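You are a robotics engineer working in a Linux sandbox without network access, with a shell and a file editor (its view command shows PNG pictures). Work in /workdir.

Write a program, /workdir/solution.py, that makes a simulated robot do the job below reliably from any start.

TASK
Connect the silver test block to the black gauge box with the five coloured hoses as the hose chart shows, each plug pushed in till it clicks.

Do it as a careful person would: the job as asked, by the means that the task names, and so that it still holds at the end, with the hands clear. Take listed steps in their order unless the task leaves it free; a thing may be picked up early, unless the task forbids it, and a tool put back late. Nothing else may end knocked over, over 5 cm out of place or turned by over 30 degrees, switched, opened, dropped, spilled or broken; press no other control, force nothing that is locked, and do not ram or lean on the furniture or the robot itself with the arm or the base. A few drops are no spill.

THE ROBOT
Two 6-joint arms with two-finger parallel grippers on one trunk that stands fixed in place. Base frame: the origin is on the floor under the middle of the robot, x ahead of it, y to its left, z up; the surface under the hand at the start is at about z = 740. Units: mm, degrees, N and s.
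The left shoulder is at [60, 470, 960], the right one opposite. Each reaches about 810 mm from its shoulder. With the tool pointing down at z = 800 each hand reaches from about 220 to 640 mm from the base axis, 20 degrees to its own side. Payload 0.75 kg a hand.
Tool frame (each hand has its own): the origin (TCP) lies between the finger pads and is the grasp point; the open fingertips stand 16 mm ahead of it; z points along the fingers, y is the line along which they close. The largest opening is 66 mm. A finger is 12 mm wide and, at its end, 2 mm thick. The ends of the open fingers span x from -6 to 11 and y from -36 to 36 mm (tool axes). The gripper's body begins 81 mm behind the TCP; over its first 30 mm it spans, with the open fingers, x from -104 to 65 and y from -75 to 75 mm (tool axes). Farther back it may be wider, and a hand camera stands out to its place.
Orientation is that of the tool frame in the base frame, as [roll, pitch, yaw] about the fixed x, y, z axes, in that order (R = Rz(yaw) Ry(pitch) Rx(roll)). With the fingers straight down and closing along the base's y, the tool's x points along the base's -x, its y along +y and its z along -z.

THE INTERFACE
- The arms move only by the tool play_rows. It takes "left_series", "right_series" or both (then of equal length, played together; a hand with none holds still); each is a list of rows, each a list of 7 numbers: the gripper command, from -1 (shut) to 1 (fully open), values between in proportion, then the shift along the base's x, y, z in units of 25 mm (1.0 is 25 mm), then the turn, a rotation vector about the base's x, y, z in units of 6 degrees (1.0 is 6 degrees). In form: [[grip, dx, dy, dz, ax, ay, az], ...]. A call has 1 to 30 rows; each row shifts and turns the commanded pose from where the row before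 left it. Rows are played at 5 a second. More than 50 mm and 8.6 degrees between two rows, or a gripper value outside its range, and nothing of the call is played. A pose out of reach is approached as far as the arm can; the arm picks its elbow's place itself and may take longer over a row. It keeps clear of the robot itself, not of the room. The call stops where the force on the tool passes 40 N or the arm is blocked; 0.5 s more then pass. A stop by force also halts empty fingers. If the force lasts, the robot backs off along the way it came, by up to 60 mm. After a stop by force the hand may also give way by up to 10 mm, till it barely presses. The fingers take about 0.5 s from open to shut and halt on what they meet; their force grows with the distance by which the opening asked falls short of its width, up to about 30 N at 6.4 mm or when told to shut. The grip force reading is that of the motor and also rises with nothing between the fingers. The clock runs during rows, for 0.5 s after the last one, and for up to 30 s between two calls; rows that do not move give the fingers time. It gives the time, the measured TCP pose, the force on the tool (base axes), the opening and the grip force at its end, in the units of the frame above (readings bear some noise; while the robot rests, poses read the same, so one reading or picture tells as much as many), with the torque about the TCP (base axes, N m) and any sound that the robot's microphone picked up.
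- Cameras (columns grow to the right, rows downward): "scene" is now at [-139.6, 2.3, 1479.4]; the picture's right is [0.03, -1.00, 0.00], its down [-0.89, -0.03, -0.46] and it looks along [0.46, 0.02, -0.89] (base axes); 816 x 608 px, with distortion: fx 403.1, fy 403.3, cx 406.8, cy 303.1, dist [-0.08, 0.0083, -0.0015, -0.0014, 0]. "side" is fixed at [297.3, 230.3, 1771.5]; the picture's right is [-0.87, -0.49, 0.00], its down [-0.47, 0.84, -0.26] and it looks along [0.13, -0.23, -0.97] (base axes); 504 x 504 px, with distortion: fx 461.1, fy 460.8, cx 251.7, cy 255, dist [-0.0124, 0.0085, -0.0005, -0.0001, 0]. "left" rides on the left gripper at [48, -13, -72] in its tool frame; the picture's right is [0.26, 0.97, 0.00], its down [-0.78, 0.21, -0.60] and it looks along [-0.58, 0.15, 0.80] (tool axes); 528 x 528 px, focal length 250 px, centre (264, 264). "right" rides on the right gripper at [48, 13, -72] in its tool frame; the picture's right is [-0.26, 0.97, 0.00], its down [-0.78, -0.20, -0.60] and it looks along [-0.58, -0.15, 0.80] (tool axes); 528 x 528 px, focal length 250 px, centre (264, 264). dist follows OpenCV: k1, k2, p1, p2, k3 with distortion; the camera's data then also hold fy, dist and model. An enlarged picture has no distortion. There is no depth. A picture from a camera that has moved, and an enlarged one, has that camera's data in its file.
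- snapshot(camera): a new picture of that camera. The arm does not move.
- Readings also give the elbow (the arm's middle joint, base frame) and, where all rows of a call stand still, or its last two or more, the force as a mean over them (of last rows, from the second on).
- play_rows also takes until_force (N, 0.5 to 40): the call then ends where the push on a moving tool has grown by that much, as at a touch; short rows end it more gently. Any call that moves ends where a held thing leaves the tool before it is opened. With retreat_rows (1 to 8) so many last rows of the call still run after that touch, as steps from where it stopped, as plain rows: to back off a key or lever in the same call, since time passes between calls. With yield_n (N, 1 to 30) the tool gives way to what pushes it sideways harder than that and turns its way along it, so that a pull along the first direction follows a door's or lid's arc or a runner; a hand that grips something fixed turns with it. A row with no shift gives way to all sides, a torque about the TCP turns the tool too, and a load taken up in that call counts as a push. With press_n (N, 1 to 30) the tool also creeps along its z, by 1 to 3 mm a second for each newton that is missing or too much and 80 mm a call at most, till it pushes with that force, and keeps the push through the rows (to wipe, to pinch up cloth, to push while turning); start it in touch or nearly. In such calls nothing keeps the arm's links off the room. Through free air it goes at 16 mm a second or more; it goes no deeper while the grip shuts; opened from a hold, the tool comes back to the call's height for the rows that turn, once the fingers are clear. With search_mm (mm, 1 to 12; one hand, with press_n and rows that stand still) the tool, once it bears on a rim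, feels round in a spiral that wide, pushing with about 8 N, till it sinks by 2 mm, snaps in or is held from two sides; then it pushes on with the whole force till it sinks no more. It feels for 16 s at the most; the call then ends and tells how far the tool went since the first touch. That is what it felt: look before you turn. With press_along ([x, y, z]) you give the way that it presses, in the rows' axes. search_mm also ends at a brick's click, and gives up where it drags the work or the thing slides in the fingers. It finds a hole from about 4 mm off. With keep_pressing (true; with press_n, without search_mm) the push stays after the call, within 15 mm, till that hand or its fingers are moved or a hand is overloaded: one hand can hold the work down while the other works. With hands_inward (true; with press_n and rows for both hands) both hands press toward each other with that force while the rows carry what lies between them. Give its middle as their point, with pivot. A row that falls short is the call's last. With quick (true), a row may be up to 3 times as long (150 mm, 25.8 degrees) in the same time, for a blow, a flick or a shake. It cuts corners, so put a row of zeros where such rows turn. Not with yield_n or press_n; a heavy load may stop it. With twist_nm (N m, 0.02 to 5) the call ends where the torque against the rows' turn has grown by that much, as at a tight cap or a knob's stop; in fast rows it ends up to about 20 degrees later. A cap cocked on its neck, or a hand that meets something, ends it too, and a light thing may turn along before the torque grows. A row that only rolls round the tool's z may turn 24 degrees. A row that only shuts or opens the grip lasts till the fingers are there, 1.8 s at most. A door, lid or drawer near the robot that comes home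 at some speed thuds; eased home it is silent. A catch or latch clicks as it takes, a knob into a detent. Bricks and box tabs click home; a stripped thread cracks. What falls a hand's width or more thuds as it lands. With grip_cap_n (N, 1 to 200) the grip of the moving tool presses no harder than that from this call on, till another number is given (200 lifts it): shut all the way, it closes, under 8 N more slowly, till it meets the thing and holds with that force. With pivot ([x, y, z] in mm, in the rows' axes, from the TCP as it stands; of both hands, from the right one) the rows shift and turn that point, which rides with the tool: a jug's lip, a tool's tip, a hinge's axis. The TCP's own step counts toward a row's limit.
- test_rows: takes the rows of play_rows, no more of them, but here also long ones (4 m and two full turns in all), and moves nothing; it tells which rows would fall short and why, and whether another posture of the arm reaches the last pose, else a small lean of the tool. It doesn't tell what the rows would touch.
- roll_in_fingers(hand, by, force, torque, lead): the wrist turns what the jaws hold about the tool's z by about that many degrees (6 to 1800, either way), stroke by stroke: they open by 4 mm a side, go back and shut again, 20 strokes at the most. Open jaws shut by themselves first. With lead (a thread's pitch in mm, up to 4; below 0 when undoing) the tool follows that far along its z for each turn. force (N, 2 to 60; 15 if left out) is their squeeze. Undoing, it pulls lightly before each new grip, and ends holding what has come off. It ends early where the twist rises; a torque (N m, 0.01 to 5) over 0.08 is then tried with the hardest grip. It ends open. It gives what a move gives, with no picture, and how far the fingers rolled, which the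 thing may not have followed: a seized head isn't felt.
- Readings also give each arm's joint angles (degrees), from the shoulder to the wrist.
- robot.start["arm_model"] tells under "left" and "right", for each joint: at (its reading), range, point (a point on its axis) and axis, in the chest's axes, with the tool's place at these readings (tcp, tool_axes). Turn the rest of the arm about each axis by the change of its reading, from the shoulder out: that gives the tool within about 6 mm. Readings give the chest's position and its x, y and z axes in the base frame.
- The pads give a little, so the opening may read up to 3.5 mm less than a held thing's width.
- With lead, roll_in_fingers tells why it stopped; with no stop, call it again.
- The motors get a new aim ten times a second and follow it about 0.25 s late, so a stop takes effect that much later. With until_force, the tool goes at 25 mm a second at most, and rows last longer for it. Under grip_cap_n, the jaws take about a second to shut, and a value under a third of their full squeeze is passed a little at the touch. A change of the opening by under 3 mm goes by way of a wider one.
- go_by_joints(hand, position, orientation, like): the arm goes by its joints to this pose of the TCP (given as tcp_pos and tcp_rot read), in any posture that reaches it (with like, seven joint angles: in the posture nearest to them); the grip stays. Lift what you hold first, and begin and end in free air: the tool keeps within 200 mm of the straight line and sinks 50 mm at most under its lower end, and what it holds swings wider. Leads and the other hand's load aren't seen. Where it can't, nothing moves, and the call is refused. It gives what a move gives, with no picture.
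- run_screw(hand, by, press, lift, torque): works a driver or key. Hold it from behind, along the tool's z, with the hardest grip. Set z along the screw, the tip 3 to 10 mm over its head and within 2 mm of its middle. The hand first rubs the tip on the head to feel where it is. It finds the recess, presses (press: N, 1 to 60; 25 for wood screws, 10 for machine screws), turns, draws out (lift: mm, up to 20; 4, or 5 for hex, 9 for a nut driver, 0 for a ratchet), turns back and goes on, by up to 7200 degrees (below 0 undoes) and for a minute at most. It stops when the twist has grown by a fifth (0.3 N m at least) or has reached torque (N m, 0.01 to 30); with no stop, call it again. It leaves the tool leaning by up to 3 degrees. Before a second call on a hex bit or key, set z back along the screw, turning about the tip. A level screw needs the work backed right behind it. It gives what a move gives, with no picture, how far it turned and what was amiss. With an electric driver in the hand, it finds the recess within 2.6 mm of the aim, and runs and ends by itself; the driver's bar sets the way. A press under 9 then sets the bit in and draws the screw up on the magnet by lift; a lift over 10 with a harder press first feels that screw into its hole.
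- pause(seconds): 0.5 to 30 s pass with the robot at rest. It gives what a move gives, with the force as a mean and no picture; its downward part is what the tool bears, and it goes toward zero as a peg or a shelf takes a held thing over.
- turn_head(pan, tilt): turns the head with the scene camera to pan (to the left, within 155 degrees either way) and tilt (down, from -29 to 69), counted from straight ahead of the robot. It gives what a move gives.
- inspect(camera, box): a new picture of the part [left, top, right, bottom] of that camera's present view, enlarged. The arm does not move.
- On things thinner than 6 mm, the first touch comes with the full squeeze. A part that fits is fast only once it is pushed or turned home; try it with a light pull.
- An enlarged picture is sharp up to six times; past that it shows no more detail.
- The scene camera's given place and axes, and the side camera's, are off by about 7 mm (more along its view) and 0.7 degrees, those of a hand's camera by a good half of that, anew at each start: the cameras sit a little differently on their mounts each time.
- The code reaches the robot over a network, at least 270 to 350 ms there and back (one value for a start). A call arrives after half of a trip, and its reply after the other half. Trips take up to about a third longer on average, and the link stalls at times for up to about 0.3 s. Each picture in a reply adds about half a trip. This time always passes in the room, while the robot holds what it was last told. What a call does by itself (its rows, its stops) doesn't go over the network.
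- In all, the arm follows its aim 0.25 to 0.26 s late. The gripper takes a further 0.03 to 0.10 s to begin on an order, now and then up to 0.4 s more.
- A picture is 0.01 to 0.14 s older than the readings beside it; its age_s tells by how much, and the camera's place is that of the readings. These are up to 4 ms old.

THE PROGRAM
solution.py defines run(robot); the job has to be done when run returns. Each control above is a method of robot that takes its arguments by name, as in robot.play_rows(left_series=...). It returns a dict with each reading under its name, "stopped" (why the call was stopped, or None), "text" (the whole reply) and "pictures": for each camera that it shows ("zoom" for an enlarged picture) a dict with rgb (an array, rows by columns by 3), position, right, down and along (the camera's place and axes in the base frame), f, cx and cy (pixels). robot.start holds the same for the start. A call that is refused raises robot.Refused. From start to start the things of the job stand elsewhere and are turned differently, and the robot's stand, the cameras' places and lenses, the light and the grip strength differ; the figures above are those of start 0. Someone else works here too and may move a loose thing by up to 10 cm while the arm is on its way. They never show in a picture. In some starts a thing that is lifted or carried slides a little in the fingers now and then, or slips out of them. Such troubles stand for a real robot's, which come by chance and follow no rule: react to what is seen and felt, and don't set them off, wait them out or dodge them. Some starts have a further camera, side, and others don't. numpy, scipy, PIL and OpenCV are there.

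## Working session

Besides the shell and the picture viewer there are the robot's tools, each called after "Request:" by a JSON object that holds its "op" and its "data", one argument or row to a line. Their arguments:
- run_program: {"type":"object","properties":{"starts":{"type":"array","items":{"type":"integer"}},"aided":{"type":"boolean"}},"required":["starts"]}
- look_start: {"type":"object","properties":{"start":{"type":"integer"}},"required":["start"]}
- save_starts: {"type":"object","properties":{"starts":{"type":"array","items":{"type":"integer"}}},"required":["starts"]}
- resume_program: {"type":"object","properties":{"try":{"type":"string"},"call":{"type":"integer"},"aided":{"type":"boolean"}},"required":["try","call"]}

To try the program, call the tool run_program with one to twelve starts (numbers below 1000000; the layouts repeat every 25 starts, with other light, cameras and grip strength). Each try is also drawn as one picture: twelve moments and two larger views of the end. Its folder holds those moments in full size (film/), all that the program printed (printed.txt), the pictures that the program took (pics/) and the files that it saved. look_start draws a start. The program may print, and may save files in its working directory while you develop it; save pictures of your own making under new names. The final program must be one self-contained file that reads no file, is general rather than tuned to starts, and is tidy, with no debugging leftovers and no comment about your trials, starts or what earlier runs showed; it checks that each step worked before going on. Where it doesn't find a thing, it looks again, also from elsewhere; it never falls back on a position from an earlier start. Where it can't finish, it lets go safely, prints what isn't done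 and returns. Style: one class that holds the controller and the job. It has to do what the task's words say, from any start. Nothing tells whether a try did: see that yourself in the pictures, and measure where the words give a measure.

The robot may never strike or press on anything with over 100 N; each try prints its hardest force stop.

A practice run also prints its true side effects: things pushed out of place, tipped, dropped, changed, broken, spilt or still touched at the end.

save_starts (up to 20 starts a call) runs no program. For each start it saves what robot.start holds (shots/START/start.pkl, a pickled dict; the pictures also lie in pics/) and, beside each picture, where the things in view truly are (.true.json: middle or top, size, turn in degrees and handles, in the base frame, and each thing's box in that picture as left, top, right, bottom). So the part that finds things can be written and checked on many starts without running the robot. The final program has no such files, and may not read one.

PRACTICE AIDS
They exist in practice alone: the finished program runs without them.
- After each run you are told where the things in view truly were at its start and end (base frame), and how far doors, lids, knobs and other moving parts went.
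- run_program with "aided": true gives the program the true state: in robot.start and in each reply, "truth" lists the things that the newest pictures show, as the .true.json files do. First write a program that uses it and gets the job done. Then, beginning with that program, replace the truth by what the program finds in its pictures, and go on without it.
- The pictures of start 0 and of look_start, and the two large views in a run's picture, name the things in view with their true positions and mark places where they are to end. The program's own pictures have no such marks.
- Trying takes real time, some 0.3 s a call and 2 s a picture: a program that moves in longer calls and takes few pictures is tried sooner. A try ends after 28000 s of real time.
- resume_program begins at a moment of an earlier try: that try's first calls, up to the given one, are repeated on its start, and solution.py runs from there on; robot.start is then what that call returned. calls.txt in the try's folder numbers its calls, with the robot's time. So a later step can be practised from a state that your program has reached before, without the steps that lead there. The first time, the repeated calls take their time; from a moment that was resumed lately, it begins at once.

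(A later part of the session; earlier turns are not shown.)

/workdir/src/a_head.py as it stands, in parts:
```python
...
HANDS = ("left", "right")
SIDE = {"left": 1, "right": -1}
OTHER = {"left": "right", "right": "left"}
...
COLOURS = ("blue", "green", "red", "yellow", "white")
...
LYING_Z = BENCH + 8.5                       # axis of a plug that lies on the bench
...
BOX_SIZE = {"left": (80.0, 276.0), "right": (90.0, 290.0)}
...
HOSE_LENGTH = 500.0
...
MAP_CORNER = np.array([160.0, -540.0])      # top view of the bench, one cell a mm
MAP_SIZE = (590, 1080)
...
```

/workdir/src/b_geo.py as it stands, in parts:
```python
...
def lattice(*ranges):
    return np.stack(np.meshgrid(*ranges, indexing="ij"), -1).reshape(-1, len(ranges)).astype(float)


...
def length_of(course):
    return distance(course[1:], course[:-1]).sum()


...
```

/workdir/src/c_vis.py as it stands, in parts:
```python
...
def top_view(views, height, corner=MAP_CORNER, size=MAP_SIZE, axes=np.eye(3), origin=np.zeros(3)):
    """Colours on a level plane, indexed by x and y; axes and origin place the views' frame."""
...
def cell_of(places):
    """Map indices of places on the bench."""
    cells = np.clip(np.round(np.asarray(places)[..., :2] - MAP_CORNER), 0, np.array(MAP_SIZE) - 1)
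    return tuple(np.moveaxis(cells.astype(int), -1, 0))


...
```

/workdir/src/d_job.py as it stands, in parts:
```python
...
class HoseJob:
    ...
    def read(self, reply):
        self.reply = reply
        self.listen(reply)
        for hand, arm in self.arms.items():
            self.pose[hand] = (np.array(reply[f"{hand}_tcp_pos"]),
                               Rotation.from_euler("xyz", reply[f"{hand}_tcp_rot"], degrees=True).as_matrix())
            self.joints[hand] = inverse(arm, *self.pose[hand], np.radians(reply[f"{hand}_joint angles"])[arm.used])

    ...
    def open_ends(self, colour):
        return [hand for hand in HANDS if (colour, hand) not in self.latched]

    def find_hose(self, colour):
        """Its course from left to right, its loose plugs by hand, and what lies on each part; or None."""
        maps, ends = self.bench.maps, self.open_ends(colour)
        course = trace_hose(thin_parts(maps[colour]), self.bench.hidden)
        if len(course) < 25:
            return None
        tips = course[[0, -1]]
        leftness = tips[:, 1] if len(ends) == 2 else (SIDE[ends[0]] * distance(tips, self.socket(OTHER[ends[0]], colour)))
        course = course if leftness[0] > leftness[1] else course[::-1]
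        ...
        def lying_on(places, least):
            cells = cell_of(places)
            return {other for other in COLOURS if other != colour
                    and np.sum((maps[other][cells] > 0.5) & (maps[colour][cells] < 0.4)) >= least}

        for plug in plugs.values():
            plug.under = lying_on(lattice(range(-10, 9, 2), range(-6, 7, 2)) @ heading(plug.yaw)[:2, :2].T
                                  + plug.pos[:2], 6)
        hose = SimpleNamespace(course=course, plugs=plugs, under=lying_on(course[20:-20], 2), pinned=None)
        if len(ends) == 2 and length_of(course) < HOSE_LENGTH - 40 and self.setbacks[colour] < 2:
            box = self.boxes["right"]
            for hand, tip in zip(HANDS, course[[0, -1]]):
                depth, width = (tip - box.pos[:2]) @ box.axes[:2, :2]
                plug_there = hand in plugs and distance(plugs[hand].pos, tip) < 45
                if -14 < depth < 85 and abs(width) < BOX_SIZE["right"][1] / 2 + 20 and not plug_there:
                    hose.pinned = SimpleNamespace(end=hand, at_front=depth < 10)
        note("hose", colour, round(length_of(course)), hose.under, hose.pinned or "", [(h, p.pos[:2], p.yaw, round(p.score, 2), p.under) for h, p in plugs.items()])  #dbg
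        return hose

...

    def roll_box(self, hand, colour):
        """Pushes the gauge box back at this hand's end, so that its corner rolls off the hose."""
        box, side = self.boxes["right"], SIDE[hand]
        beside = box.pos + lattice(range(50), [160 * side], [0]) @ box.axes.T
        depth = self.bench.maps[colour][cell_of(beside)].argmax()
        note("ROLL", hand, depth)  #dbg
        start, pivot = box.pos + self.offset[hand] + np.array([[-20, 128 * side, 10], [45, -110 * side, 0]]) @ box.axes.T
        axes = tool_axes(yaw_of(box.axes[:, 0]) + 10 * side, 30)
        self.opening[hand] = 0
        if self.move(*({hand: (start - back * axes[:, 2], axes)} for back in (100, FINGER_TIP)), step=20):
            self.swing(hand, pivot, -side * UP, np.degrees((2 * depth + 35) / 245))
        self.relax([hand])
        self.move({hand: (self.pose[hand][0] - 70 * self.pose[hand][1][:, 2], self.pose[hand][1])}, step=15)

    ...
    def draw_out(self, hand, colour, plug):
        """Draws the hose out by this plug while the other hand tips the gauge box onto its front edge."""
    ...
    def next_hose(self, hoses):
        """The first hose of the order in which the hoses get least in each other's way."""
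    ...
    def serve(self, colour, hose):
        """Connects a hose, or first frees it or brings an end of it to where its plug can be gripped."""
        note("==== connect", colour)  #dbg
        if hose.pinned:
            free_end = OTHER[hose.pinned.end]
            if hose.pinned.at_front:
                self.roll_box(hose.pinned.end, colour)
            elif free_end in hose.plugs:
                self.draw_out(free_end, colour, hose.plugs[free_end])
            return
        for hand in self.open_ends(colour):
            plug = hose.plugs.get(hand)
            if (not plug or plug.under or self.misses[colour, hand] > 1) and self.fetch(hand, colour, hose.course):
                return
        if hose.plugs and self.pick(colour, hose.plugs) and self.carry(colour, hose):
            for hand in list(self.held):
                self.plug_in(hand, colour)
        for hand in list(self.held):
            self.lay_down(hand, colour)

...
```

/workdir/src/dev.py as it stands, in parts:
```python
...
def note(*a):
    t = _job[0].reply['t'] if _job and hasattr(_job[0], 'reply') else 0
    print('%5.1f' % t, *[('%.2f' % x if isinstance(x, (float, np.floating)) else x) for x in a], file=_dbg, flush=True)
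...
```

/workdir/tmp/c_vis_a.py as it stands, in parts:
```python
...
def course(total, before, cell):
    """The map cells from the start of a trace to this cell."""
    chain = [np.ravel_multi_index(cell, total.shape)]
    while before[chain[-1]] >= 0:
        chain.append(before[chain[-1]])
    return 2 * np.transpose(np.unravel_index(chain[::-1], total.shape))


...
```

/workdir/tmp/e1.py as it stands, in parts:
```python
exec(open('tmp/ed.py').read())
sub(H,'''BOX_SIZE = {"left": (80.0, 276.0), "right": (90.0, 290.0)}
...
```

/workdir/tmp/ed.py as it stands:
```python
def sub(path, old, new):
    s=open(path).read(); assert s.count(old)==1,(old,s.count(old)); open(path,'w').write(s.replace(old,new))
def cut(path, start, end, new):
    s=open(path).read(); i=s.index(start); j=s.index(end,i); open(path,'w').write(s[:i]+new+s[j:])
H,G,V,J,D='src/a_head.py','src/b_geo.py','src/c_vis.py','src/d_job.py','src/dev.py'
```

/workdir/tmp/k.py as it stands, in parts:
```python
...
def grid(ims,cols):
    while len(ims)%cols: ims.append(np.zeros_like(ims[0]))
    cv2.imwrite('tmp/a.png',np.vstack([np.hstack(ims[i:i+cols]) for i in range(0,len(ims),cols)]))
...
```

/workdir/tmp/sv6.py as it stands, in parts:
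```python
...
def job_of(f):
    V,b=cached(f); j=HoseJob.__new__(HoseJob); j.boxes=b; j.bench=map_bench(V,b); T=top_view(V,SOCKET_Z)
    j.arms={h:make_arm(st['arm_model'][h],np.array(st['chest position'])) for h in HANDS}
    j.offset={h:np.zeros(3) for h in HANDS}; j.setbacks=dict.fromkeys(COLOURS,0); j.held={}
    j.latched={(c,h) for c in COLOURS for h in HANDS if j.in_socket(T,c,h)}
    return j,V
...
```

```bash
cd /workdir; cat src/dev.py; cat tmp/sv6.py; cat tmp/sv3.py; cat tmp/s.py; cat tmp/w.sh; ls tmp/sc
```

```text
# ======== dev only
import pickle, traceback, os
np.set_printoptions(precision=2, suppress=True, linewidth=220)
cv2.setNumThreads(1)
_dbg = open('dbg.txt', 'w'); _job = []; _log = []; _shots = [0]
def note(*a):
    t = _job[0].reply['t'] if _job and hasattr(_job[0], 'reply') else 0
    print('%5.1f' % t, *[('%.2f' % x if isinstance(x, (float, np.floating)) else x) for x in a], file=_dbg, flush=True)
def shot(view, found):
    im = np.clip(255 * (view.rgb / 255) ** 0.7, 0, 255).astype('uint8')
    edge = cv2.morphologyEx(view.clear, cv2.MORPH_GRADIENT, np.ones((2, 2))) > 0
    im[edge] = (0, 160, 255)
    for u, w in zip(project(view, found.points @ found.axes.T + found.pos), found.support):
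        cv2.circle(im, tuple(np.round(u * 8).astype(int).tolist()), 10, (255, 0, 255) if w > 0.25 else (255, 255, 0), -1, cv2.LINE_AA, 3)
    _shots[0] += 1
    cv2.imwrite('o%03d.jpg' % _shots[0], im[:, :, ::-1], [1, 85]); print('      -> o%03d' % _shots[0], file=_dbg)
_kept = []; _zooms = [0]
def keep(view, *args):
    _kept.append((_zooms[0] - 1, _job[0].reply['t'], {h: _job[0].reply[h + '_finger_gap'] for h in HANDS}, dict(_job[0].mat), view.pos, view.axes, view.f, view.centre, bool(view.clear.min() < 1), args))
class _Robot:
    def __init__(s, r): s._r = r; s.start = r.start; s.Refused = r.Refused; s.n = 0
    def __getattr__(s, name):
        def call(**kw):
            r = getattr(s._r, name)(**kw); s.n += 1; _zooms[0] += name == 'inspect'
            rec = {k: v for k, v in r.items() if k not in ('pictures', 'text')}
            rec['pics'] = {k: {a: b for a, b in p.items() if a != 'rgb'} for k, p in (r.get('pictures') or {}).items()}
            _log.append((name, kw, rec))
            if r.get('heard'): note('HEARD', r['heard'], 'call', s.n)
            if name == 'test_rows' and 'every row is in reach' not in r['text']: note('test_rows:', r['text'][:200].replace('\n', ' '))
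            return r
        return call
def run(robot):
    job = HoseJob.__new__(HoseJob); _job.append(job)
    try:
        job.__init__(_Robot(robot)); job.run()
    except Exception:
        print(traceback.format_exc()[-900:]); note(traceback.format_exc())
    finally:
        pickle.dump(_kept, open('kept.pkl', 'wb'))
        pickle.dump((robot.start['arm_model'], _log), open('log.pkl', 'wb'))
exec(open('tmp/sv3.py').read())
exec(open('src/d_job.py').read())
LOG=[]
def note(*a): LOG.append(a)
st=pickle.load(open('shots/0/start.pkl','rb'))
def job_of(f):
    V,b=cached(f); j=HoseJob.__new__(HoseJob); j.boxes=b; j.bench=map_bench(V,b); T=top_view(V,SOCKET_Z)
    j.arms={h:make_arm(st['arm_model'][h],np.array(st['chest position'])) for h in HANDS}
    j.offset={h:np.zeros(3) for h in HANDS}; j.setbacks=dict.fromkeys(COLOURS,0); j.held={}
    j.latched={(c,h) for c in COLOURS for h in HANDS if j.in_socket(T,c,h)}
    return j,V
if __name__=='__main__':
  for f in sorted(glob.glob('tmp/sc/'+sys.argv[1]))[int(sys.argv[2])::int(sys.argv[3])]:
    j,V=job_of(f); H={c:j.find_hose(c) for c in COLOURS if j.open_ends(c)}; H={c:h for c,h in H.items() if h}
    if not H: continue
    j.next_hose(H); line=f[11:-4]
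    for c,h in H.items():
        line+=f' | {c[0]}{length_of(h.course):.0f}'+''.join('<'+u[0] for u in h.under if u in H)+''.join(f' {e[0].upper()}'+('?' if e not in h.plugs else ''.join('<'+u[0] for u in h.plugs[e].under)) for e in j.open_ends(c) if e not in h.plugs or h.plugs[e].under)
    print(line,' => ',''.join(c[0] for c in LOG[-1][1]),'%.1f'%sum(LOG[-1][2]),flush=True)
exec(open('tmp/k.py').read())
def cached(f):
    V,boxes=pickle.load(open(f,'rb'))
    for v in V: v.rgb=v.rgb.astype('float32'); v.tones=v.tones.astype('float32'); v.clear=np.ones(v.rgb.shape[:2],np.float32)
    return V,boxes
# s.py run [starts] : compact story of each try
import sys,glob,re
for d in sorted(glob.glob(f'runs/{sys.argv[1]}_start*'),key=lambda d:int(d.split('start')[1])):
    s=d.split('start')[1]
    if sys.argv[2:] and s not in sys.argv[2:]: continue
    out=[]
    for l in open(d+'/dbg.txt'):
        w=l.split()
        if '====' in l: out.append(f'\n   [{w[0]} {" ".join(w[3:])}]')
        elif 'RESULT' in l:
            ok='click True' in l; a=re.findall(r'\[([^\]]*)\]',l)[-1].split()
            out.append(w[3][0].upper()+('+' if ok else ('s' if 'seated True' in l else 'x'))+('' if ok and abs(float(a[0])-9.7)<1.5 and max(abs(float(x)) for x in a[1:])<1.2 else '@%s(%.1f,%.1f,%.1f)'%(w[0],*map(float,a))))
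        elif len(w)>1 and w[1].isupper() and w[1] not in('HEARD',) and w[1].isalpha(): out.append(w[1]+'@'+w[0])
        elif 'HEARD' in l and 'snap' not in l: out.append(w[2]+'@'+w[0])
        elif 'spot' in l and '[]' in l: out.append('nospot'+w[2][0])
        elif 'Traceback' in l: out.append('CRASH')
    print(s,' '.join(out).replace('\n   ',''))
#!/bin/bash
# w.sh run_start t0 t1 [exclude-regex]
awk -v a=$2 -v b=$3 '$1=="->"{if(p)printf " %s", $2; next} {p=($1>=a && $1<=b)} p{printf "\n%s",$0}' runs/$1/dbg.txt | grep -v "${4:- move \| glide \|  at }" | sed 's/np.float32//g; s/array//g; s/  */ /g' | cut -c1-${5:-170}
024_start0_0011.pkl
024_start0_0142.pkl
024_start0_0246.pkl
024_start0_0330.pkl
024_start0_0430.pkl
024_start0_0527.pkl
024_start10_0010.pkl
024_start10_0181.pkl
024_start10_0277.pkl
024_start11_0010.pkl
024_start11_0104.pkl
024_start11_0211.pkl
024_start11_0309.pkl
024_start11_0404.pkl
024_start1_0013.pkl
024_start1_0115.pkl
024_start1_0212.pkl
024_start1_0310.pkl
024_start1_0413.pkl
024_start2_0011.pkl
024_start2_0110.pkl
024_start2_0233.pkl
024_start2_0343.pkl
024_start2_0442.pkl
024_start2_0503.pkl
024_start3_0011.pkl
024_start3_0111.pkl
024_start3_0207.pkl
024_start3_0308.pkl
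024_start3_0399.pkl
024_start4_0010.pkl
024_start4_0119.pkl
024_start4_0134.pkl
024_start4_0265.pkl
024_start4_0368.pkl
024_start4_0390.pkl
024_start4_0458.pkl
024_start4_0499.pkl
024_start5_0010.pkl
024_start5_0108.pkl
024_start5_0202.pkl
024_start5_0300.pkl
024_start5_0399.pkl
024_start6_0011.pkl
024_start6_0106.pkl
024_start6_0203.pkl
024_start6_0297.pkl
024_start7_0011.pkl
024_start7_0154.pkl
024_start7_0280.pkl
024_start7_0383.pkl
024_start7_0445.pkl
024_start7_0545.pkl
024_start8_0010.pkl
024_start8_0104.pkl
024_start8_0186.pkl
024_start8_0265.pkl
024_start8_0368.pkl
024_start8_0470.pkl
024_start8_0534.pkl
024_start9_0011.pkl
024_start9_0116.pkl
024_start9_0217.pkl
024_start9_0318.pkl
024_start9_0436.pkl
```

```bash
cd /workdir; cat tmp/sv2.py; cat tmp/k.py; cat tmp/sv.py; ls runs | sed 's/_start/ /' | awk '{a[$1]=a[$1]" "$2} END{for(k in a)print k,a[k]}' | sort | tail -12; df -h . | tail -1
```

```text
# cache all surveys of runs: tones top view + boxes
exec(open('tmp/sv.py').read().split("if __name__")[0])
import os
os.makedirs('tmp/sc',exist_ok=True)
for d in sorted(glob.glob(f'runs/{sys.argv[1]}_start*'))[int(sys.argv[2])::2]:
    run=d[5:]; mat=None
    for t,P in surveys(run):
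        P=[load(p) for p in P]
        if len(P)<2: continue
        if mat is None: mat=mat_colour(P[1])
        V=[make_view(p,mat) for p in P]
        boxes={h:find_box(V,h) for h in HANDS}
        for v in V: v.rgb=v.rgb.astype('uint8'); v.tones=v.tones.astype('float16'); v.clear=None
        pickle.dump((V,boxes),open(f'tmp/sc/{run}_{t:04.0f}.pkl','wb'))
import sys,glob,pickle,time
def note(*a): pass
def keep(*a): pass
for f in ('a_head','b_geo','c_vis'): exec(open(f'src/{f}.py').read())
np.set_printoptions(precision=2,suppress=True,linewidth=200)
cv2.setNumThreads(1)
def cases(pat):
    out=[]
    for d in sorted(glob.glob(f'runs/{pat}')):
        Z=sorted(glob.glob(d+'/pics/*_zoom.png'),key=lambda p:int(p.split('/')[-1].split('_')[0]))
        try: K=pickle.load(open(d+'/kept.pkl','rb'))
        except Exception: continue
        for n,t,gaps,mats,pos,axes,f,centre,hid,args in K:
            hand='left' if pos[1]<0 else 'right'
            if n>=len(Z): continue
            out.append(SimpleNamespace(run=d[5:],t=t,file=Z[n],hand=hand,gap=gaps[hand],mat=mats[hand],pos=pos,axes=axes,f=f,centre=centre,hid=hid,args=args,colour=args[0],held=gaps[hand]<20))
    return out
def view_of(c):
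    rgb=cv2.imread(c.file)[:,:,::-1].astype(np.float32)
    v=SimpleNamespace(rgb=rgb,tones=log_colours(rgb)-c.mat,clear=np.ones(rgb.shape[:2],np.float32),pos=c.pos,axes=c.axes,f=c.f,centre=c.centre)
    if c.hid:
        for s in (1,-1): hide(v,finger_points(c.gap,s))
    return v
def overlay(v,found,txt='',size=380,base=None):
    im=np.clip(255*(v.rgb/255)**0.7,0,255).astype('uint8') if base is None else base
    im=np.ascontiguousarray(im)
    c=project(v,found.pos); r=22*v.f/((found.pos-v.pos)@v.axes[:,2]); s=size/(2*r)
    M=np.array([[s,0,size/2-s*c[0]],[0,s,size/2-s*c[1]]]); im=cv2.warpAffine(im,M,(size,size),flags=cv2.INTER_LINEAR)
    for u,w in zip(project(v,found.points@found.axes.T+found.pos),found.support):
        cv2.circle(im,tuple(np.round((M@np.r_[u,1])*8).astype(int).tolist()),7,(255,0,255) if w>0.25 else (0,255,255),-1,cv2.LINE_AA,3)
    cv2.putText(im,txt,(2,12),0,0.42,(255,255,0)); return im[:,:,::-1]
def grid(ims,cols):
    while len(ims)%cols: ims.append(np.zeros_like(ims[0]))
    cv2.imwrite('tmp/a.png',np.vstack([np.hstack(ims[i:i+cols]) for i in range(0,len(ims),cols)]))
def pitch(f): return np.degrees(np.arcsin(f.axes[2,0]))
# sv.py cols width run:t ... : survey top views (x up, y left) at the surveys nearest those times
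exec(open('tmp/k.py').read())
import json
def surveys(run):
    am,log=pickle.load(open(f'runs/{run}/log.pkl','rb'))
    Z=sorted(glob.glob(f'runs/{run}/pics/*_zoom.png'),key=lambda p:int(p.split('/')[-1].split('_')[0]))
    out=[];k=0;t=0
    for n,kw,r in log:
        t=r.get('t',t)
        if n=='inspect':
            if kw['camera']=='scene':
                p=dict(r['pics']['zoom'],file=Z[k])
                if out and out[-1][0]==t: out[-1][1].append(p)
                else: out.append((t,[p]))
            k+=1
    return out
def load(p): return dict(p,rgb=cv2.imread(p['file'])[:,:,::-1])
if __name__=='__main__':
    ims=[]
    for a in sys.argv[3:]:
        run,ts=a.split(':'); S=surveys(run)
        for t in ts.split(','):
            tt,P=min(S,key=lambda s:abs(s[0]-float(t))); V=[make_view(load(p),0) for p in P]
            for v in V: v.tones=v.rgb
            im=top_view(V,LYING_Z)[::-1,::-1,::-1]; im=np.clip(255*(im/255)**0.8,0,255).astype('uint8')
            w=int(sys.argv[2]); im=cv2.resize(im,(w,w*MAP_SIZE[0]//MAP_SIZE[1]),interpolation=cv2.INTER_AREA); cv2.putText(im,f'{run} {tt}',(3,14),0,0.5,(255,0,255)); ims.append(im)
    grid(ims,int(sys.argv[1]))
022  0
023  0 1 2
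024  0 1 10 11 2 3 4 5 6 7 8 9
025  0
026  10 14 3
027  12 13 14 15 16 17 18 20 21 22 23 24
028  12 13 14 15 16 17 18 20 21 22 23 24
029  19 4 8
030  19 4 8
031  19 4 8
032  19 4 8
033  19 4 8
/dev/vda        252G  4.4G   77G   6% /
```

```bash
cd /workdir; (python3 tmp/sv2.py 027 0 & python3 tmp/sv2.py 027 1; wait); python3 tmp/sv2.py 033 0;  python3 tmp/sv2.py 033 1; ls tmp/sc | wc -l
cat > tmp/sv7.py <<'E'
exec(open('tmp/sv6.py').read().split("if __name__")[0])
for f in sorted(glob.glob('tmp/sc/'+sys.argv[1]))[int(sys.argv[2])::int(sys.argv[3])]:
    j,V=job_of(f); t0=time.process_time(); H={c:j.find_hose(c) for c in COLOURS if j.open_ends(c)}; t1=time.process_time()
    H={c:h for c,h in H.items() if h}
    if not H: continue
    P={c:(round(length_of(h.course)),vars(h.pinned),list(h.plugs)) for c,h in H.items() if h.pinned}
    if len(H)==5: j.next_hose(H)
    if P or len(H)==5: print(f[7:-4],'%.1f %.1f'%(t1-t0,time.process_time()-t1),P,flush=True)
E
(python3 tmp/sv7.py '*' 0 2 > tmp/o1 & python3 tmp/sv7.py '*' 1 2 > tmp/o2; wait); sort tmp/o1 tmp/o2
```

```text
175
024_start0_0011 1.9 0.0 {}
024_start10_0010 1.9 0.0 {}
024_start11_0010 1.8 0.0 {}
024_start1_0013 1.7 0.0 {}
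024_start2_0011 1.8 0.0 {}
024_start3_0011 1.6 0.1 {}
024_start4_0010 1.5 0.0 {'yellow': (218, {'end': 'right', 'at_front': np.False_}, ['left'])}
024_start4_0119 1.7 0.0 {'yellow': (208, {'end': 'right', 'at_front': np.False_}, [])}
024_start4_0134 1.6 0.0 {'yellow': (208, {'end': 'right', 'at_front': np.False_}, [])}
024_start4_0265 1.8 0.1 {'blue': (410, {'end': 'right', 'at_front': np.False_}, ['left']), 'yellow': (221, {'end': 'right', 'at_front': np.True_}, ['left'])}
024_start4_0368 1.3 0.0 {'blue': (411, {'end': 'right', 'at_front': np.False_}, ['left']), 'yellow': (221, {'end': 'right', 'at_front': np.True_}, [])}
024_start4_0390 1.5 0.0 {'blue': (408, {'end': 'right', 'at_front': np.True_}, ['left']), 'yellow': (218, {'end': 'right', 'at_front': np.True_}, ['left'])}
024_start4_0458 1.4 0.0 {'blue': (409, {'end': 'right', 'at_front': np.True_}, ['left']), 'yellow': (218, {'end': 'right', 'at_front': np.True_}, ['left'])}
024_start4_0499 1.3 0.0 {'yellow': (217, {'end': 'right', 'at_front': np.True_}, ['left'])}
024_start5_0010 1.7 0.1 {}
024_start6_0011 1.7 0.1 {}
024_start7_0011 1.6 0.0 {}
024_start8_0010 1.5 0.0 {'yellow': (164, {'end': 'right', 'at_front': np.False_}, ['left'])}
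024_start8_0104 1.2 0.0 {'yellow': (164, {'end': 'right', 'at_front': np.False_}, ['left'])}
024_start9_0011 1.8 0.0 {}
027_start12_0011 1.7 0.0 {}
027_start12_0192 2.1 0.0 {}
027_start12_0318 1.7 0.0 {}
027_start13_0011 1.9 0.1 {}
027_start14_0010 1.9 0.0 {}
027_start15_0010 1.9 0.1 {}
027_start15_0047 1.9 0.1 {}
027_start16_0011 1.9 0.0 {}
027_start17_0011 1.9 0.0 {}
027_start17_0129 2.3 0.0 {}
027_start17_0202 1.9 0.0 {}
027_start17_0276 2.3 0.0 {}
027_start17_0330 2.3 0.0 {}
027_start17_0403 2.1 0.0 {}
027_start18_0011 1.7 0.0 {}
027_start20_0010 1.7 0.0 {}
027_start21_0011 1.9 0.0 {}
027_start22_0011 1.8 0.0 {}
027_start23_0011 1.8 0.1 {}
027_start23_0151 2.0 0.0 {}
027_start23_0177 2.0 0.0 {}
027_start23_0204 2.0 0.0 {}
027_start23_0240 2.0 0.0 {}
027_start23_0268 1.5 0.0 {}
027_start23_0353 1.9 0.0 {}
027_start24_0011 1.8 0.1 {}
033_start19_0011 1.3 0.1 {}
033_start19_0063 1.3 0.1 {'yellow': (69, {'end': 'left', 'at_front': np.True_}, ['left', 'right'])}
033_start4_0010 1.5 0.0 {'yellow': (215, {'end': 'right', 'at_front': np.False_}, ['left'])}
033_start4_0089 1.7 0.0 {'yellow': (290, {'end': 'left', 'at_front': np.False_}, ['right'])}
033_start8_0010 1.5 0.0 {'yellow': (165, {'end': 'right', 'at_front': np.False_}, ['left'])}
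033_start8_0115 2.0 0.1 {}
```

```bash
cd /workdir; cat > tmp/sv8.py <<'E'
# sv8.py cols width colour files... : top view with traced course
exec(open('tmp/sv6.py').read().split("if __name__")[0])
ims=[]
for name in sys.argv[4:]:
    f=glob.glob('tmp/sc/'+name+'*')[0]; j,V=job_of(f)
    H={c:j.find_hose(c) for c in COLOURS if j.open_ends(c) and (sys.argv[3]=='all' or c==sys.argv[3])}
    for v in V: v.tones=v.rgb
    im=top_view(V,LYING_Z); im=np.ascontiguousarray(np.clip(255*(im/255)**0.8,0,255).astype('uint8')[:,:,::-1])
    for c,h in H.items():
        if not h: continue
        for p in h.course[::3]: cv2.circle(im,tuple((p-MAP_CORNER).astype(int)[::-1].tolist()),1,(255,0,255),-1)
        for e,p in h.plugs.items(): cv2.circle(im,tuple((p.pos[:2]-MAP_CORNER).astype(int)[::-1].tolist()),16,(0,255,0) if e=='left' else (0,0,255),1)
        b=j.boxes['right']; print(name,c,round(length_of(h.course)),[(t-b.pos[:2])@b.axes[:2,:2] for t in h.course[[0,-1]]],h.pinned)
    im=np.ascontiguousarray(im[::-1,::-1]); w=int(sys.argv[2]); im=cv2.resize(im,(w,w*MAP_SIZE[0]//MAP_SIZE[1]),interpolation=cv2.INTER_AREA); cv2.putText(im,name,(3,14),0,0.5,(255,0,255)); ims.append(im)
grid(ims,int(sys.argv[1]))
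E
python3 tmp/sv8.py 2 900 yellow 033_start19_0011 033_start19_0063 033_start4_0010 033_start4_0089
```

```text
033_start19_0011 yellow 203 [array([-47.15, 301.21]), array([-15.39, 106.01])] None
033_start19_0063 yellow 69 [array([  -2.43, -155.45]), array([ -38.97, -206.87])] namespace(end='left', at_front=np.True_)
033_start4_0010 yellow 215 [array([-19.54, 360.28]), array([ 36.8 , 159.11])] namespace(end='right', at_front=np.False_)
033_start4_0089 yellow 290 [array([ 57.11, 152.13]), array([-126.93,   23.65])] namespace(end='left', at_front=np.False_)
```

View /workdir/tmp/a.png

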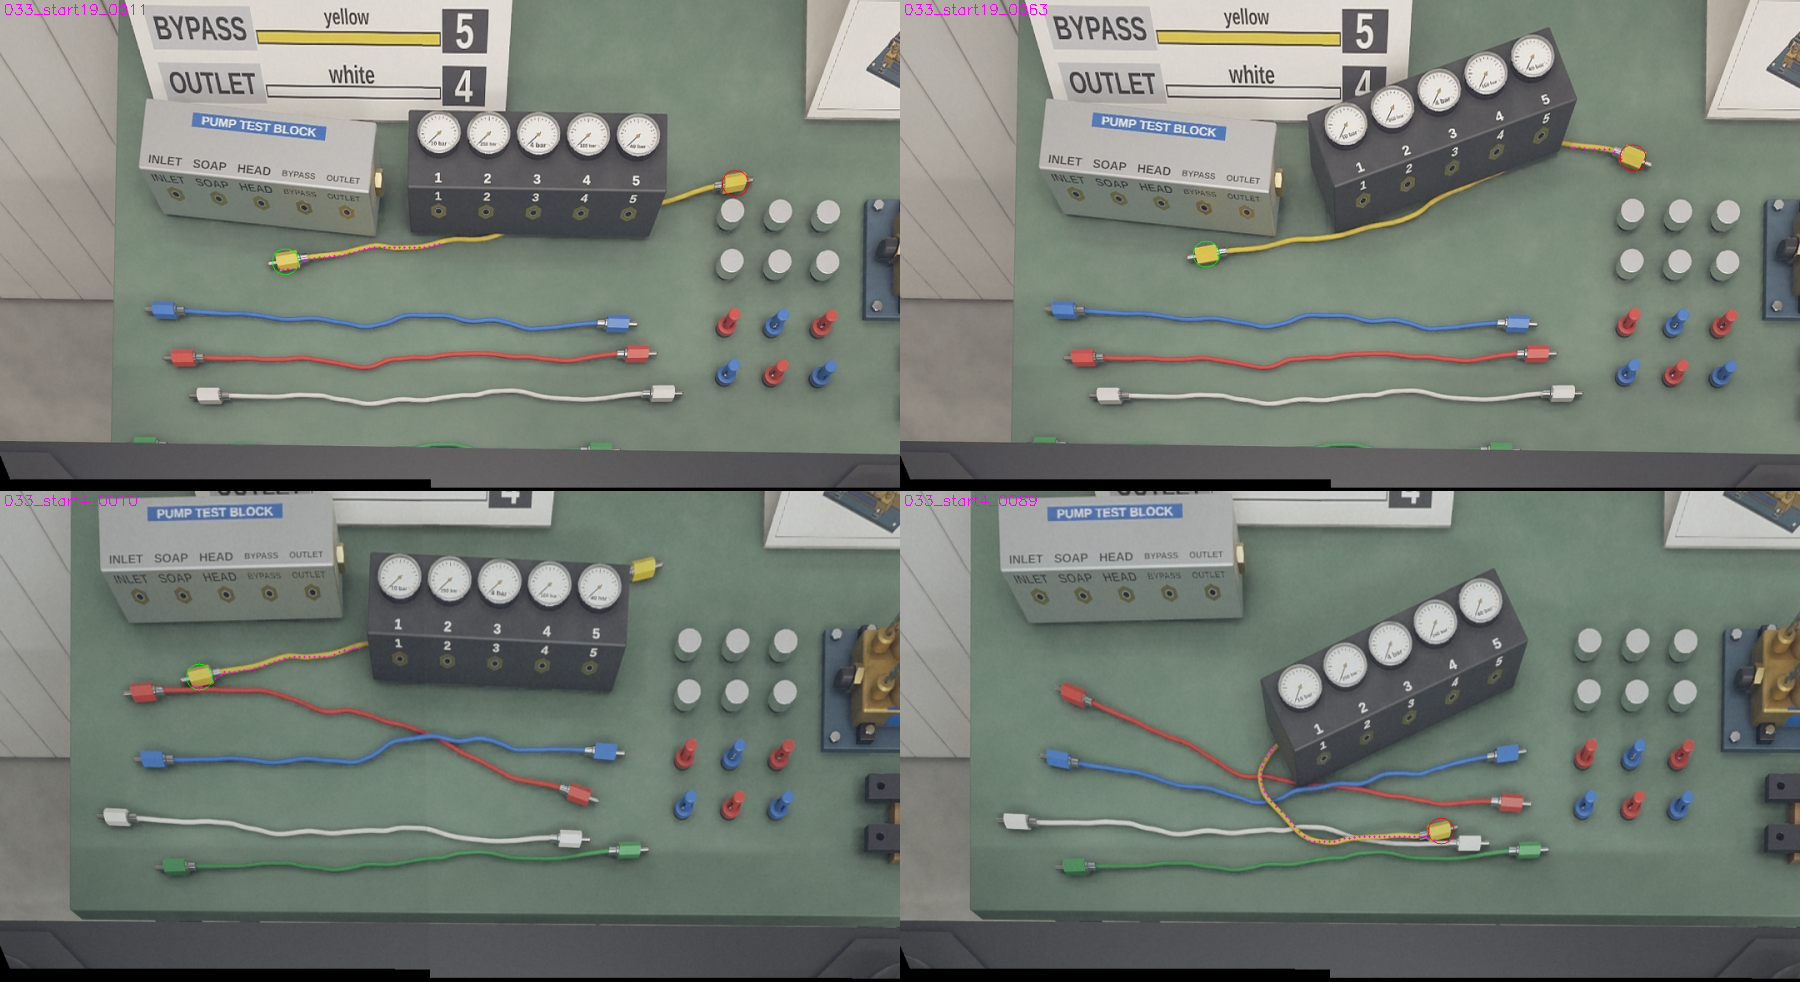

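```bash
cd /workdir; cat > tmp/e2.py <<'E'
exec(open('tmp/ed.py').read())
cut(J,'''        hose = SimpleNamespace(course=course, plugs=plugs, under=lying_on(course[20:-20], 2), pinned=None)''','''        note("hose"''',
'''        hose = SimpleNamespace(course=course, plugs=plugs, under=lying_on(course[20:-20], 2), pinned={})
        if len(ends) == 2 and length_of(course) < HOSE_LENGTH - 40 and self.setbacks[colour] < 2:
            hose.pinned = self.under_box(colour, course)
''')
sub(J,'''    def find_hose(self, colour):''','''    def under_box(self, colour, course):
        """If the course ends under the gauge box: how far behind its face the hose passes each end of it."""
        box, half, depths = self.boxes["right"], BOX_SIZE["right"][1] / 2, {}
        for hand in HANDS:
            beside = lattice(range(-60, 90), SIDE[hand] * (half + np.arange(5, 31, 5)), [0])
            seen = self.bench.maps[colour][cell_of(box.pos + beside @ box.axes.T)] > 0.5
            if seen.sum() > 8:
                depths[hand] = np.median(beside[seen, 0])
        tips = (course[[0, -1]] - box.pos[:2]) @ box.axes[:2, :2]
        at_box = np.any((tips[:, 0] > -25) & (abs(tips[:, 1]) < half + 25))
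        return depths if at_box and max(depths.values(), default=-60) > -12 else {}

    def find_hose(self, colour):''')
cut(J,'''    def roll_box(self, hand, colour):''','''        start, pivot = box.pos''','''    def roll_box(self, hand, depth):
        """Pushes the gauge box back at this hand's end, so that its corner rolls off a hose this far under it."""
        box, side = self.boxes["right"], SIDE[hand]
        note("ROLL", hand, depth)  #dbg
''')
cut(J,'''            free_end = OTHER[hose.pinned.end]''','''            return
''','''            end = max(hose.pinned, key=hose.pinned.get)
            if hose.pinned.get(OTHER[end], 0) < -12:
                self.roll_box(end, hose.pinned[end])
            elif "left" in hose.plugs:
                self.draw_out("left", colour, hose.plugs["left"])
''')
E
python3 tmp/e2.py; sed -i 's/vars(h.pinned)/h.pinned/; s/if P or len(H)==5/if P/' tmp/sv7.py; (python3 tmp/sv7.py '*' 0 2 > tmp/o1 & python3 tmp/sv7.py '*' 1 2 > tmp/o2; wait); sort tmp/o1 tmp/o2 | sed 's/np.float64//g'
```

```text
024_start4_0010 1.5 0.0 {'yellow': (218, {'left': (37.0)}, ['left'])}
024_start4_0119 1.7 0.0 {'yellow': (208, {'left': (35.5)}, [])}
024_start4_0134 1.6 0.0 {'yellow': (208, {'left': (35.5)}, [])}
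024_start4_0265 1.7 0.1 {'blue': (410, {'right': (28.0)}, ['left']), 'yellow': (221, {'left': (1.5)}, ['left'])}
024_start4_0368 1.3 0.0 {'blue': (411, {'right': (28.0)}, ['left']), 'yellow': (221, {'left': (2.0)}, [])}
024_start4_0390 1.5 0.0 {'blue': (408, {'right': (-10.0)}, ['left'])}
024_start4_0458 1.3 0.0 {'blue': (409, {'right': (-11.0)}, ['left'])}
024_start8_0010 1.5 0.0 {'yellow': (164, {'left': (30.0)}, ['left'])}
024_start8_0104 1.2 0.0 {'yellow': (164, {'left': (30.0)}, ['left'])}
033_start19_0011 1.2 0.1 {'yellow': (203, {'left': (-20.0), 'right': (42.0)}, ['right', 'left'])}
033_start19_0063 1.2 0.1 {'yellow': (69, {'left': (-2.0), 'right': (-4.0)}, ['left', 'right'])}
033_start4_0010 1.5 0.0 {'yellow': (215, {'left': (37.0)}, ['left'])}
033_start8_0010 1.4 0.0 {'yellow': (165, {'left': (30.0)}, ['left'])}
```

```bash
cd /workdir; sed -i 's/max(depths.values(), default=-60) > -12 else/max(depths.values(), default=0) > 8 else/; s/if hose.pinned.get(OTHER\[end\], 0) < -12:/if hose.pinned.get(OTHER[end], 0) < -8:/' src/d_job.py; ./build.sh "ROUNDS=2"
```

```text
1555 solution.py
```

Request:
{"op": "run_program", "data": {
  "starts": [4,8,19],
  "aided": true
}}

```text
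start 4: the program ran to its end; ended at 225 s after 124 calls; force stops 0; side effects: none; picture: runs/034_start4/film.png
truly, at the start (base frame, mm): blue test hose middle [426.0, 91.0, 745.0]; blue test plug middle [413.0, 363.0, 747.0], turned 0.0 degrees; blue test plug middle [426.0, -182.0, 748.0], turned 176.0 degrees; green test hose middle [296.0, 62.0, 743.0]; green test plug middle [283.0, 336.0, 749.0], turned 173.0 degrees; green test plug middle [308.0, -212.0, 749.0], turned 3.0 degrees; red test hose middle [459.0, 108.0, 743.0]; red test plug middle [493.0, 376.0, 749.0], turned -175.0 degrees; red test plug middle [374.0, -152.0, 749.0], turned 158.0 degrees; yellow test hose middle [578.0, 41.0, 743.0]; yellow test plug middle [512.0, 307.0, 749.0], turned 14.0 degrees; yellow test plug middle [645.0, -225.0, 749.0], turned -166.0 degrees; white test hose middle [332.0, 133.0, 743.0]; white test plug middle [343.0, 407.0, 749.0], turned 168.0 degrees; white test plug middle [321.0, -141.0, 749.0], turned -1.0 degrees; silver test block middle [623.0, 267.0, 773.0], turned -88.0 degrees
truly, at the end (base frame, mm): blue test hose middle [426.0, 91.0, 745.0]; blue test plug middle [413.0, 363.0, 747.0], turned 0.0 degrees; blue test plug middle [427.0, -182.0, 748.0], turned 176.0 degrees; green test hose middle [296.0, 62.0, 744.0]; green test plug middle [288.0, 336.0, 747.0], turned -178.0 degrees; green test plug middle [313.0, -211.0, 747.0], turned 3.0 degrees; red test hose middle [465.0, 220.0, 747.0]; red test plug middle [513.0, 489.0, 739.0], turned -16.0 degrees; red test plug middle [404.0, -48.0, 747.0], turned 168.0 degrees; yellow test hose middle [422.0, 41.0, 760.0]; yellow test plug middle [487.0, -154.0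, 776.0], turned 87.0 degrees; yellow test plug middle [572.0, 215.0, 776.0], turned 92.0 degrees; white test hose middle [332.0, 133.0, 743.0]; white test plug middle [343.0, 407.0, 749.0], turned 173.0 degrees; white test plug middle [321.0, -141.0, 749.0], turned 0.0 degrees; blue check valve middle [360.0, -391.0, 755.0], turned 130.0 degrees
Not connected: blue hose at the test block, blue hose at the gauge box, green hose at the test block, green hose at the gauge box, red hose at the test block, red hose at the gauge box, white hose at the test block, white hose at the gauge box

start 8: the program ran to its end; ended at 164 s after 83 calls; force stops 0; side effects: none; picture: runs/034_start8/film.png
truly, at the start (base frame, mm): blue test hose middle [371.0, 84.0, 743.0]; blue test plug middle [370.0, 358.0, 749.0], turned 1.0 degrees; blue test plug middle [372.0, -190.0, 749.0], turned 2.0 degrees; green test hose middle [233.0, 57.0, 743.0]; green test plug middle [223.0, 331.0, 749.0], turned 173.0 degrees; green test plug middle [243.0, -217.0, 749.0], turned 3.0 degrees; red test hose middle [327.0, 54.0, 743.0]; red test plug middle [327.0, 328.0, 749.0], turned 5.0 degrees; red test plug middle [326.0, -220.0, 749.0], turned 1.0 degrees; yellow test hose middle [528.0, -23.0, 743.0]; yellow test plug middle [471.0, 245.0, 749.0], turned 13.0 degrees; yellow test plug middle [584.0, -291.0, 749.0], turned 70.0 degrees; white test hose middle [286.0, 85.0, 743.0]; white test plug middle [295.0, 358.0, 749.0], turned 169.0 degrees; white test plug middle [277.0, -189.0, 749.0], turned -1.0 degrees; black gauge box middle [529.0, -81.0, 778.0], turned -84.0 degrees
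truly, at the end (base frame, mm): blue test hose middle [369.0, 86.0, 744.0]; blue test plug middle [366.0, 360.0, 747.0], turned 0.0 degrees; blue test plug middle [369.0, -189.0, 748.0], turned 180.0 degrees; green test hose middle [233.0, 57.0, 743.0]; green test plug middle [223.0, 331.0, 749.0], turned 173.0 degrees; green test plug middle [243.0, -217.0, 749.0], turned 3.0 degrees; red test hose middle [327.0, 54.0, 744.0]; red test plug middle [331.0, 328.0, 748.0], turned 179.0 degrees; red test plug middle [331.0, -221.0, 747.0], turned 0.0 degrees; yellow test hose middle [354.0, 197.0, 749.0]; yellow test plug middle [415.0, -33.0, 748.0], turned -154.0 degrees; yellow test plug middle [500.0, 329.0, 747.0], turned -92.0 degrees; white test hose middle [286.0, 85.0, 743.0]; white test plug middle [295.0, 358.0, 749.0], turned -1.0 degrees; white test plug middle [277.0, -189.0, 749.0], turned 161.0 degrees; blue check valve middle [310.0, -441.0, 755.0], turned 130.0 degrees
Not connected: blue hose at the test block, blue hose at the gauge box, green hose at the test block, green hose at the gauge box, red hose at the test block, red hose at the gauge box, yellow hose at the test block, yellow hose at the gauge box, white hose at the test block, white hose at the gauge box

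start 19: the program ran to its end; ended at 168 s after 106 calls; force stops 0; side effects: none; picture: runs/034_start19/film.png
truly, at the start (base frame, mm): blue test hose middle [374.0, 78.0, 743.0]; blue test plug middle [378.0, 352.0, 749.0], turned 0.0 degrees; blue test plug middle [370.0, -196.0, 749.0], turned 1.0 degrees; green test hose middle [215.0, 97.0, 743.0]; green test plug middle [214.0, 371.0, 749.0], turned 171.0 degrees; green test plug middle [216.0, -177.0, 749.0], turned 1.0 degrees; red test hose middle [327.0, 54.0, 743.0]; red test plug middle [321.0, 328.0, 749.0], turned 6.0 degrees; red test plug middle [334.0, -220.0, 749.0], turned 2.0 degrees; yellow test hose middle [491.0, -64.0, 743.0]; yellow test plug middle [440.0, 205.0, 749.0], turned -170.0 degrees; yellow test plug middle [543.0, -333.0, 749.0], turned 11.0 degrees; white test hose middle [280.0, 23.0, 743.0]; white test plug middle [275.0, 297.0, 749.0], turned 172.0 degrees; white test plug middle [286.0, -251.0, 749.0], turned 2.0 degrees; silver test block middle [526.0, 225.0, 773.0], turned -95.0 degrees
truly, at the end (base frame, mm): blue test hose middle [374.0, 78.0, 743.0]; blue test plug middle [378.0, 352.0, 749.0], turned 0.0 degrees; blue test plug middle [370.0, -196.0, 749.0], turned 1.0 degrees; green test hose middle [215.0, 97.0, 743.0]; green test plug middle [214.0, 371.0, 749.0], turned 171.0 degrees; green test plug middle [216.0, -177.0, 749.0], turned 1.0 degrees; red test hose middle [368.0, 67.0, 756.0]; red test plug middle [474.0, 229.0, 776.0], turned 89.0 degrees; red test plug middle [500.0, -63.0, 778.0], turned -40.0 degrees; yellow test hose middle [524.0, -80.0, 744.0]; yellow test plug middle [450.0, 181.0, 747.0], turned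 -170.0 degrees; yellow test plug middle [585.0, -334.0, 747.0], turned -17.0 degrees; white test hose middle [280.0, 23.0, 743.0]; white test plug middle [275.0, 297.0, 749.0], turned 163.0 degrees; white test plug middle [286.0, -251.0, 749.0], turned 26.0 degrees; blue check valve middle [310.0, -441.0, 755.0], turned 130.0 degrees
Not connected: blue hose at the test block, blue hose at the gauge box, green hose at the test block, green hose at the gauge box, yellow hose at the test block, yellow hose at the gauge box, white hose at the test block, white hose at the gauge box
```

```bash
cd /workdir; python3 tmp/s.py 034; python3 tmp/sv.py 3 620 034_start4:10,120,225 034_start8:10,110,164 034_start19:10,50,168; tmp/w.sh 034_start4 10 125
```

```text
4 [20.7 yellow] SHORT@66.0 STOPPED@79.2 LAY@96.9 [118.9 yellow] R+ L+
8 [19.8 yellow] LAY@102.6 [124.5 yellow] BADHOLD@150.8 MISSED@154.5
19 [20.2 yellow] ROLL@20.2 [60.3 red] R+ L+@157.4(11.9,0.4,-0.4)

 10.8 box left [597. 258.] 1.35 1.17 1.75
 10.8 box right [517.75 -52. ] -2.85 1.16 1.34
 10.8 hose blue 583 set() [('right', ([ 436., -188.]), -90.0, (1.4), set()), ('left', ([427., 357.]), 95.0, (1.34), set())]
 10.8 hose green 583 set() [('right', ([ 318., -217.]), -90.0, (1.36), set()), ('left', ([298., 330.]), 95.0, (1.32), set())]
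 10.8 hose red 550 {'blue'} [('right', ([ 384., -156.]), -110.0, (1.39), set()), ('left', ([507., 369.]), 95.0, (1.33), set())]
 10.8 hose yellow 216 set() {'left': np.float64(36.0)} [('left', ([526., 300.]), 95.0, (1.28), set())]
 10.8 hose white 557 set() [('left', ([358., 401.]), 90.0, (1.39), set()), ('right', ([ 332., -146.]), -90.0, (1.35), set())]
 20.7 row 0.86 [11.5 7.5 -5.5 0.6 -0.3]
 20.7 offset left [-12.76 7.48 0.99]
 20.7 row 0.89 [ 5. 16.5 -7.5 -0.3 0.9]
 20.7 offset right [-6.86 15.8 4.68]
 20.7 ==== connect yellow
 28.0 spot left [(([-1.24, 0.52]), 105.0, (1.23), (0.67))]
 28.0 lying left [513.11 305.21 749.86] [ 1.11 -2.79 0.37] yaw 103.48 rel [20.81 -2.14 71.31] 23.72 q 0.76 o003
 28.0 lying left [513.41 303.9 751.5 ] [ 1.41 -4.1 2. ] yaw -76.58 rel [21.35 -2.29 69.27] -24.57 q 0.60 o004
 28.0 grasp left [-0.09 0.37 -0.92] 28.00
 31.7 lying left [511.97 305.16 748.57] [-1.15 -0.05 -1.3 ] yaw 103.39 rel [ 1.33 0.78 34.66] 22.06 q 0.77 o005
 31.7 grasp left [-0.09 0.37 -0.92] 28.00
 35.0 lying left [511.84 304.97 748.27] [-0.13 -0.19 -0.3 ] yaw 103.34 rel [ 2.41 -1.04 11.32] 22.22 q 0.77 o006
 40.0 held left [1.28 0.53 8.8 ] pitch 20.94 yaw -0.39 q 0.78 gap 14.00 o007
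 47.5 dial [27.41 3.39 66.64] 0.60
 47.5 moved [ -5.3 -3.3 -10.1]
 50.0 dial [11.27 1.84 34.84] 0.58
 50.0 moved [-0.7 3.9 -0.6]
 53.1 down [ 1.82 1.21 -4.8 ] [0.6, -3.2, 12.0]
 57.5 swing right 3.42 0.60 [ 1.45 0.77 -1.48] [18.5, 12.9, 2.5] 46.50
 58.9 swing right 6.84 1.20 [ 1.83 1.31 -0.95] [20.4, 14.3, 2.4] 46.50
 60.4 swing right 10.67 1.58 [ 1.32 2.13 -0.47] [19.4, 12.1, 3.0] 46.50
 61.8 swing right 15.40 1.48 [0.41 3.1 0.91] [18.5, 12.0, 3.5] 46.50
 63.3 swing right 21.19 0.83 [-0.67 4.18 2.59] [16.8, 13.1, 2.8] 46.50
 64.7 swing right 28.61 -0.69 [-2.05 7.62 5.37] [12.9, 16.9, 3.9] 46.50
 66.0 SHORT ["right hand out of reach, approached as far as the arm canrow 1 (row 1: the arm can't take that pose from this posture; short by 7.0 mm and 2.0 degrees)"]
 74.5 swing right 13.21 -4.85 [ 15.22 -11.33 -6.79] [0.1, -6.8, 10.3] 46.50
 75.9 swing right 26.55 -9.77 [15.53 -9.68 -6.72] [3.6, -7.5, 4.2] 46.50
 77.3 swing right 32.07 -11.67 [ 5.72 -8.46 -3.07] [-15.4, -26.2, 9.3] 46.50
 79.2 STOPPED stopped in row 2 (right hand): the held thing left the tool; the commanded pose is now the measured one
 96.9 LAY left [367.24 7.48 748.5 ] -80 0.00
118.9 box left [597. 258.] 1.35 1.17 1.75
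118.9 box right [516.25 -51.75] -3.30 1.13 1.35
118.9 hose blue 585 {'yellow'} [('right', ([ 436., -188.]), -90.0, (1.4), set()), ('left', ([427., 357.]), 95.0, (1.35), set())]
118.9 hose green 586 {'yellow'} [('right', ([ 321., -215.]), -90.0, (1.37), set()), ('left', ([301., 329.]), 95.0, (1.27), set())]
118.9 hose red 535 {'yellow', 'blue'} [('right', ([415., -53.]), -105.0, (1.4), set())]
118.9 hose yellow 560 set() [('right', ([379., -4.]), -50.0, (1.39), set()), ('left', ([509., 235.]), -40.0, (1.36), set())]
118.9 hose white 642 {'yellow', 'green'} [('left', ([358., 401.]), 95.0, (1.38), set()), ('right', ([ 332., -146.]), -90.0, (1.34), set())]
118.9 order ('yellow', 'blue', 'red', 'green', 'white') [np.float64(5.2), np.float64(7.5), np.float64(1.4), np.float64(1.6), np.float64(0.1), np.float64(-0.3), np.float64
118.9 ==== connect yellow
```

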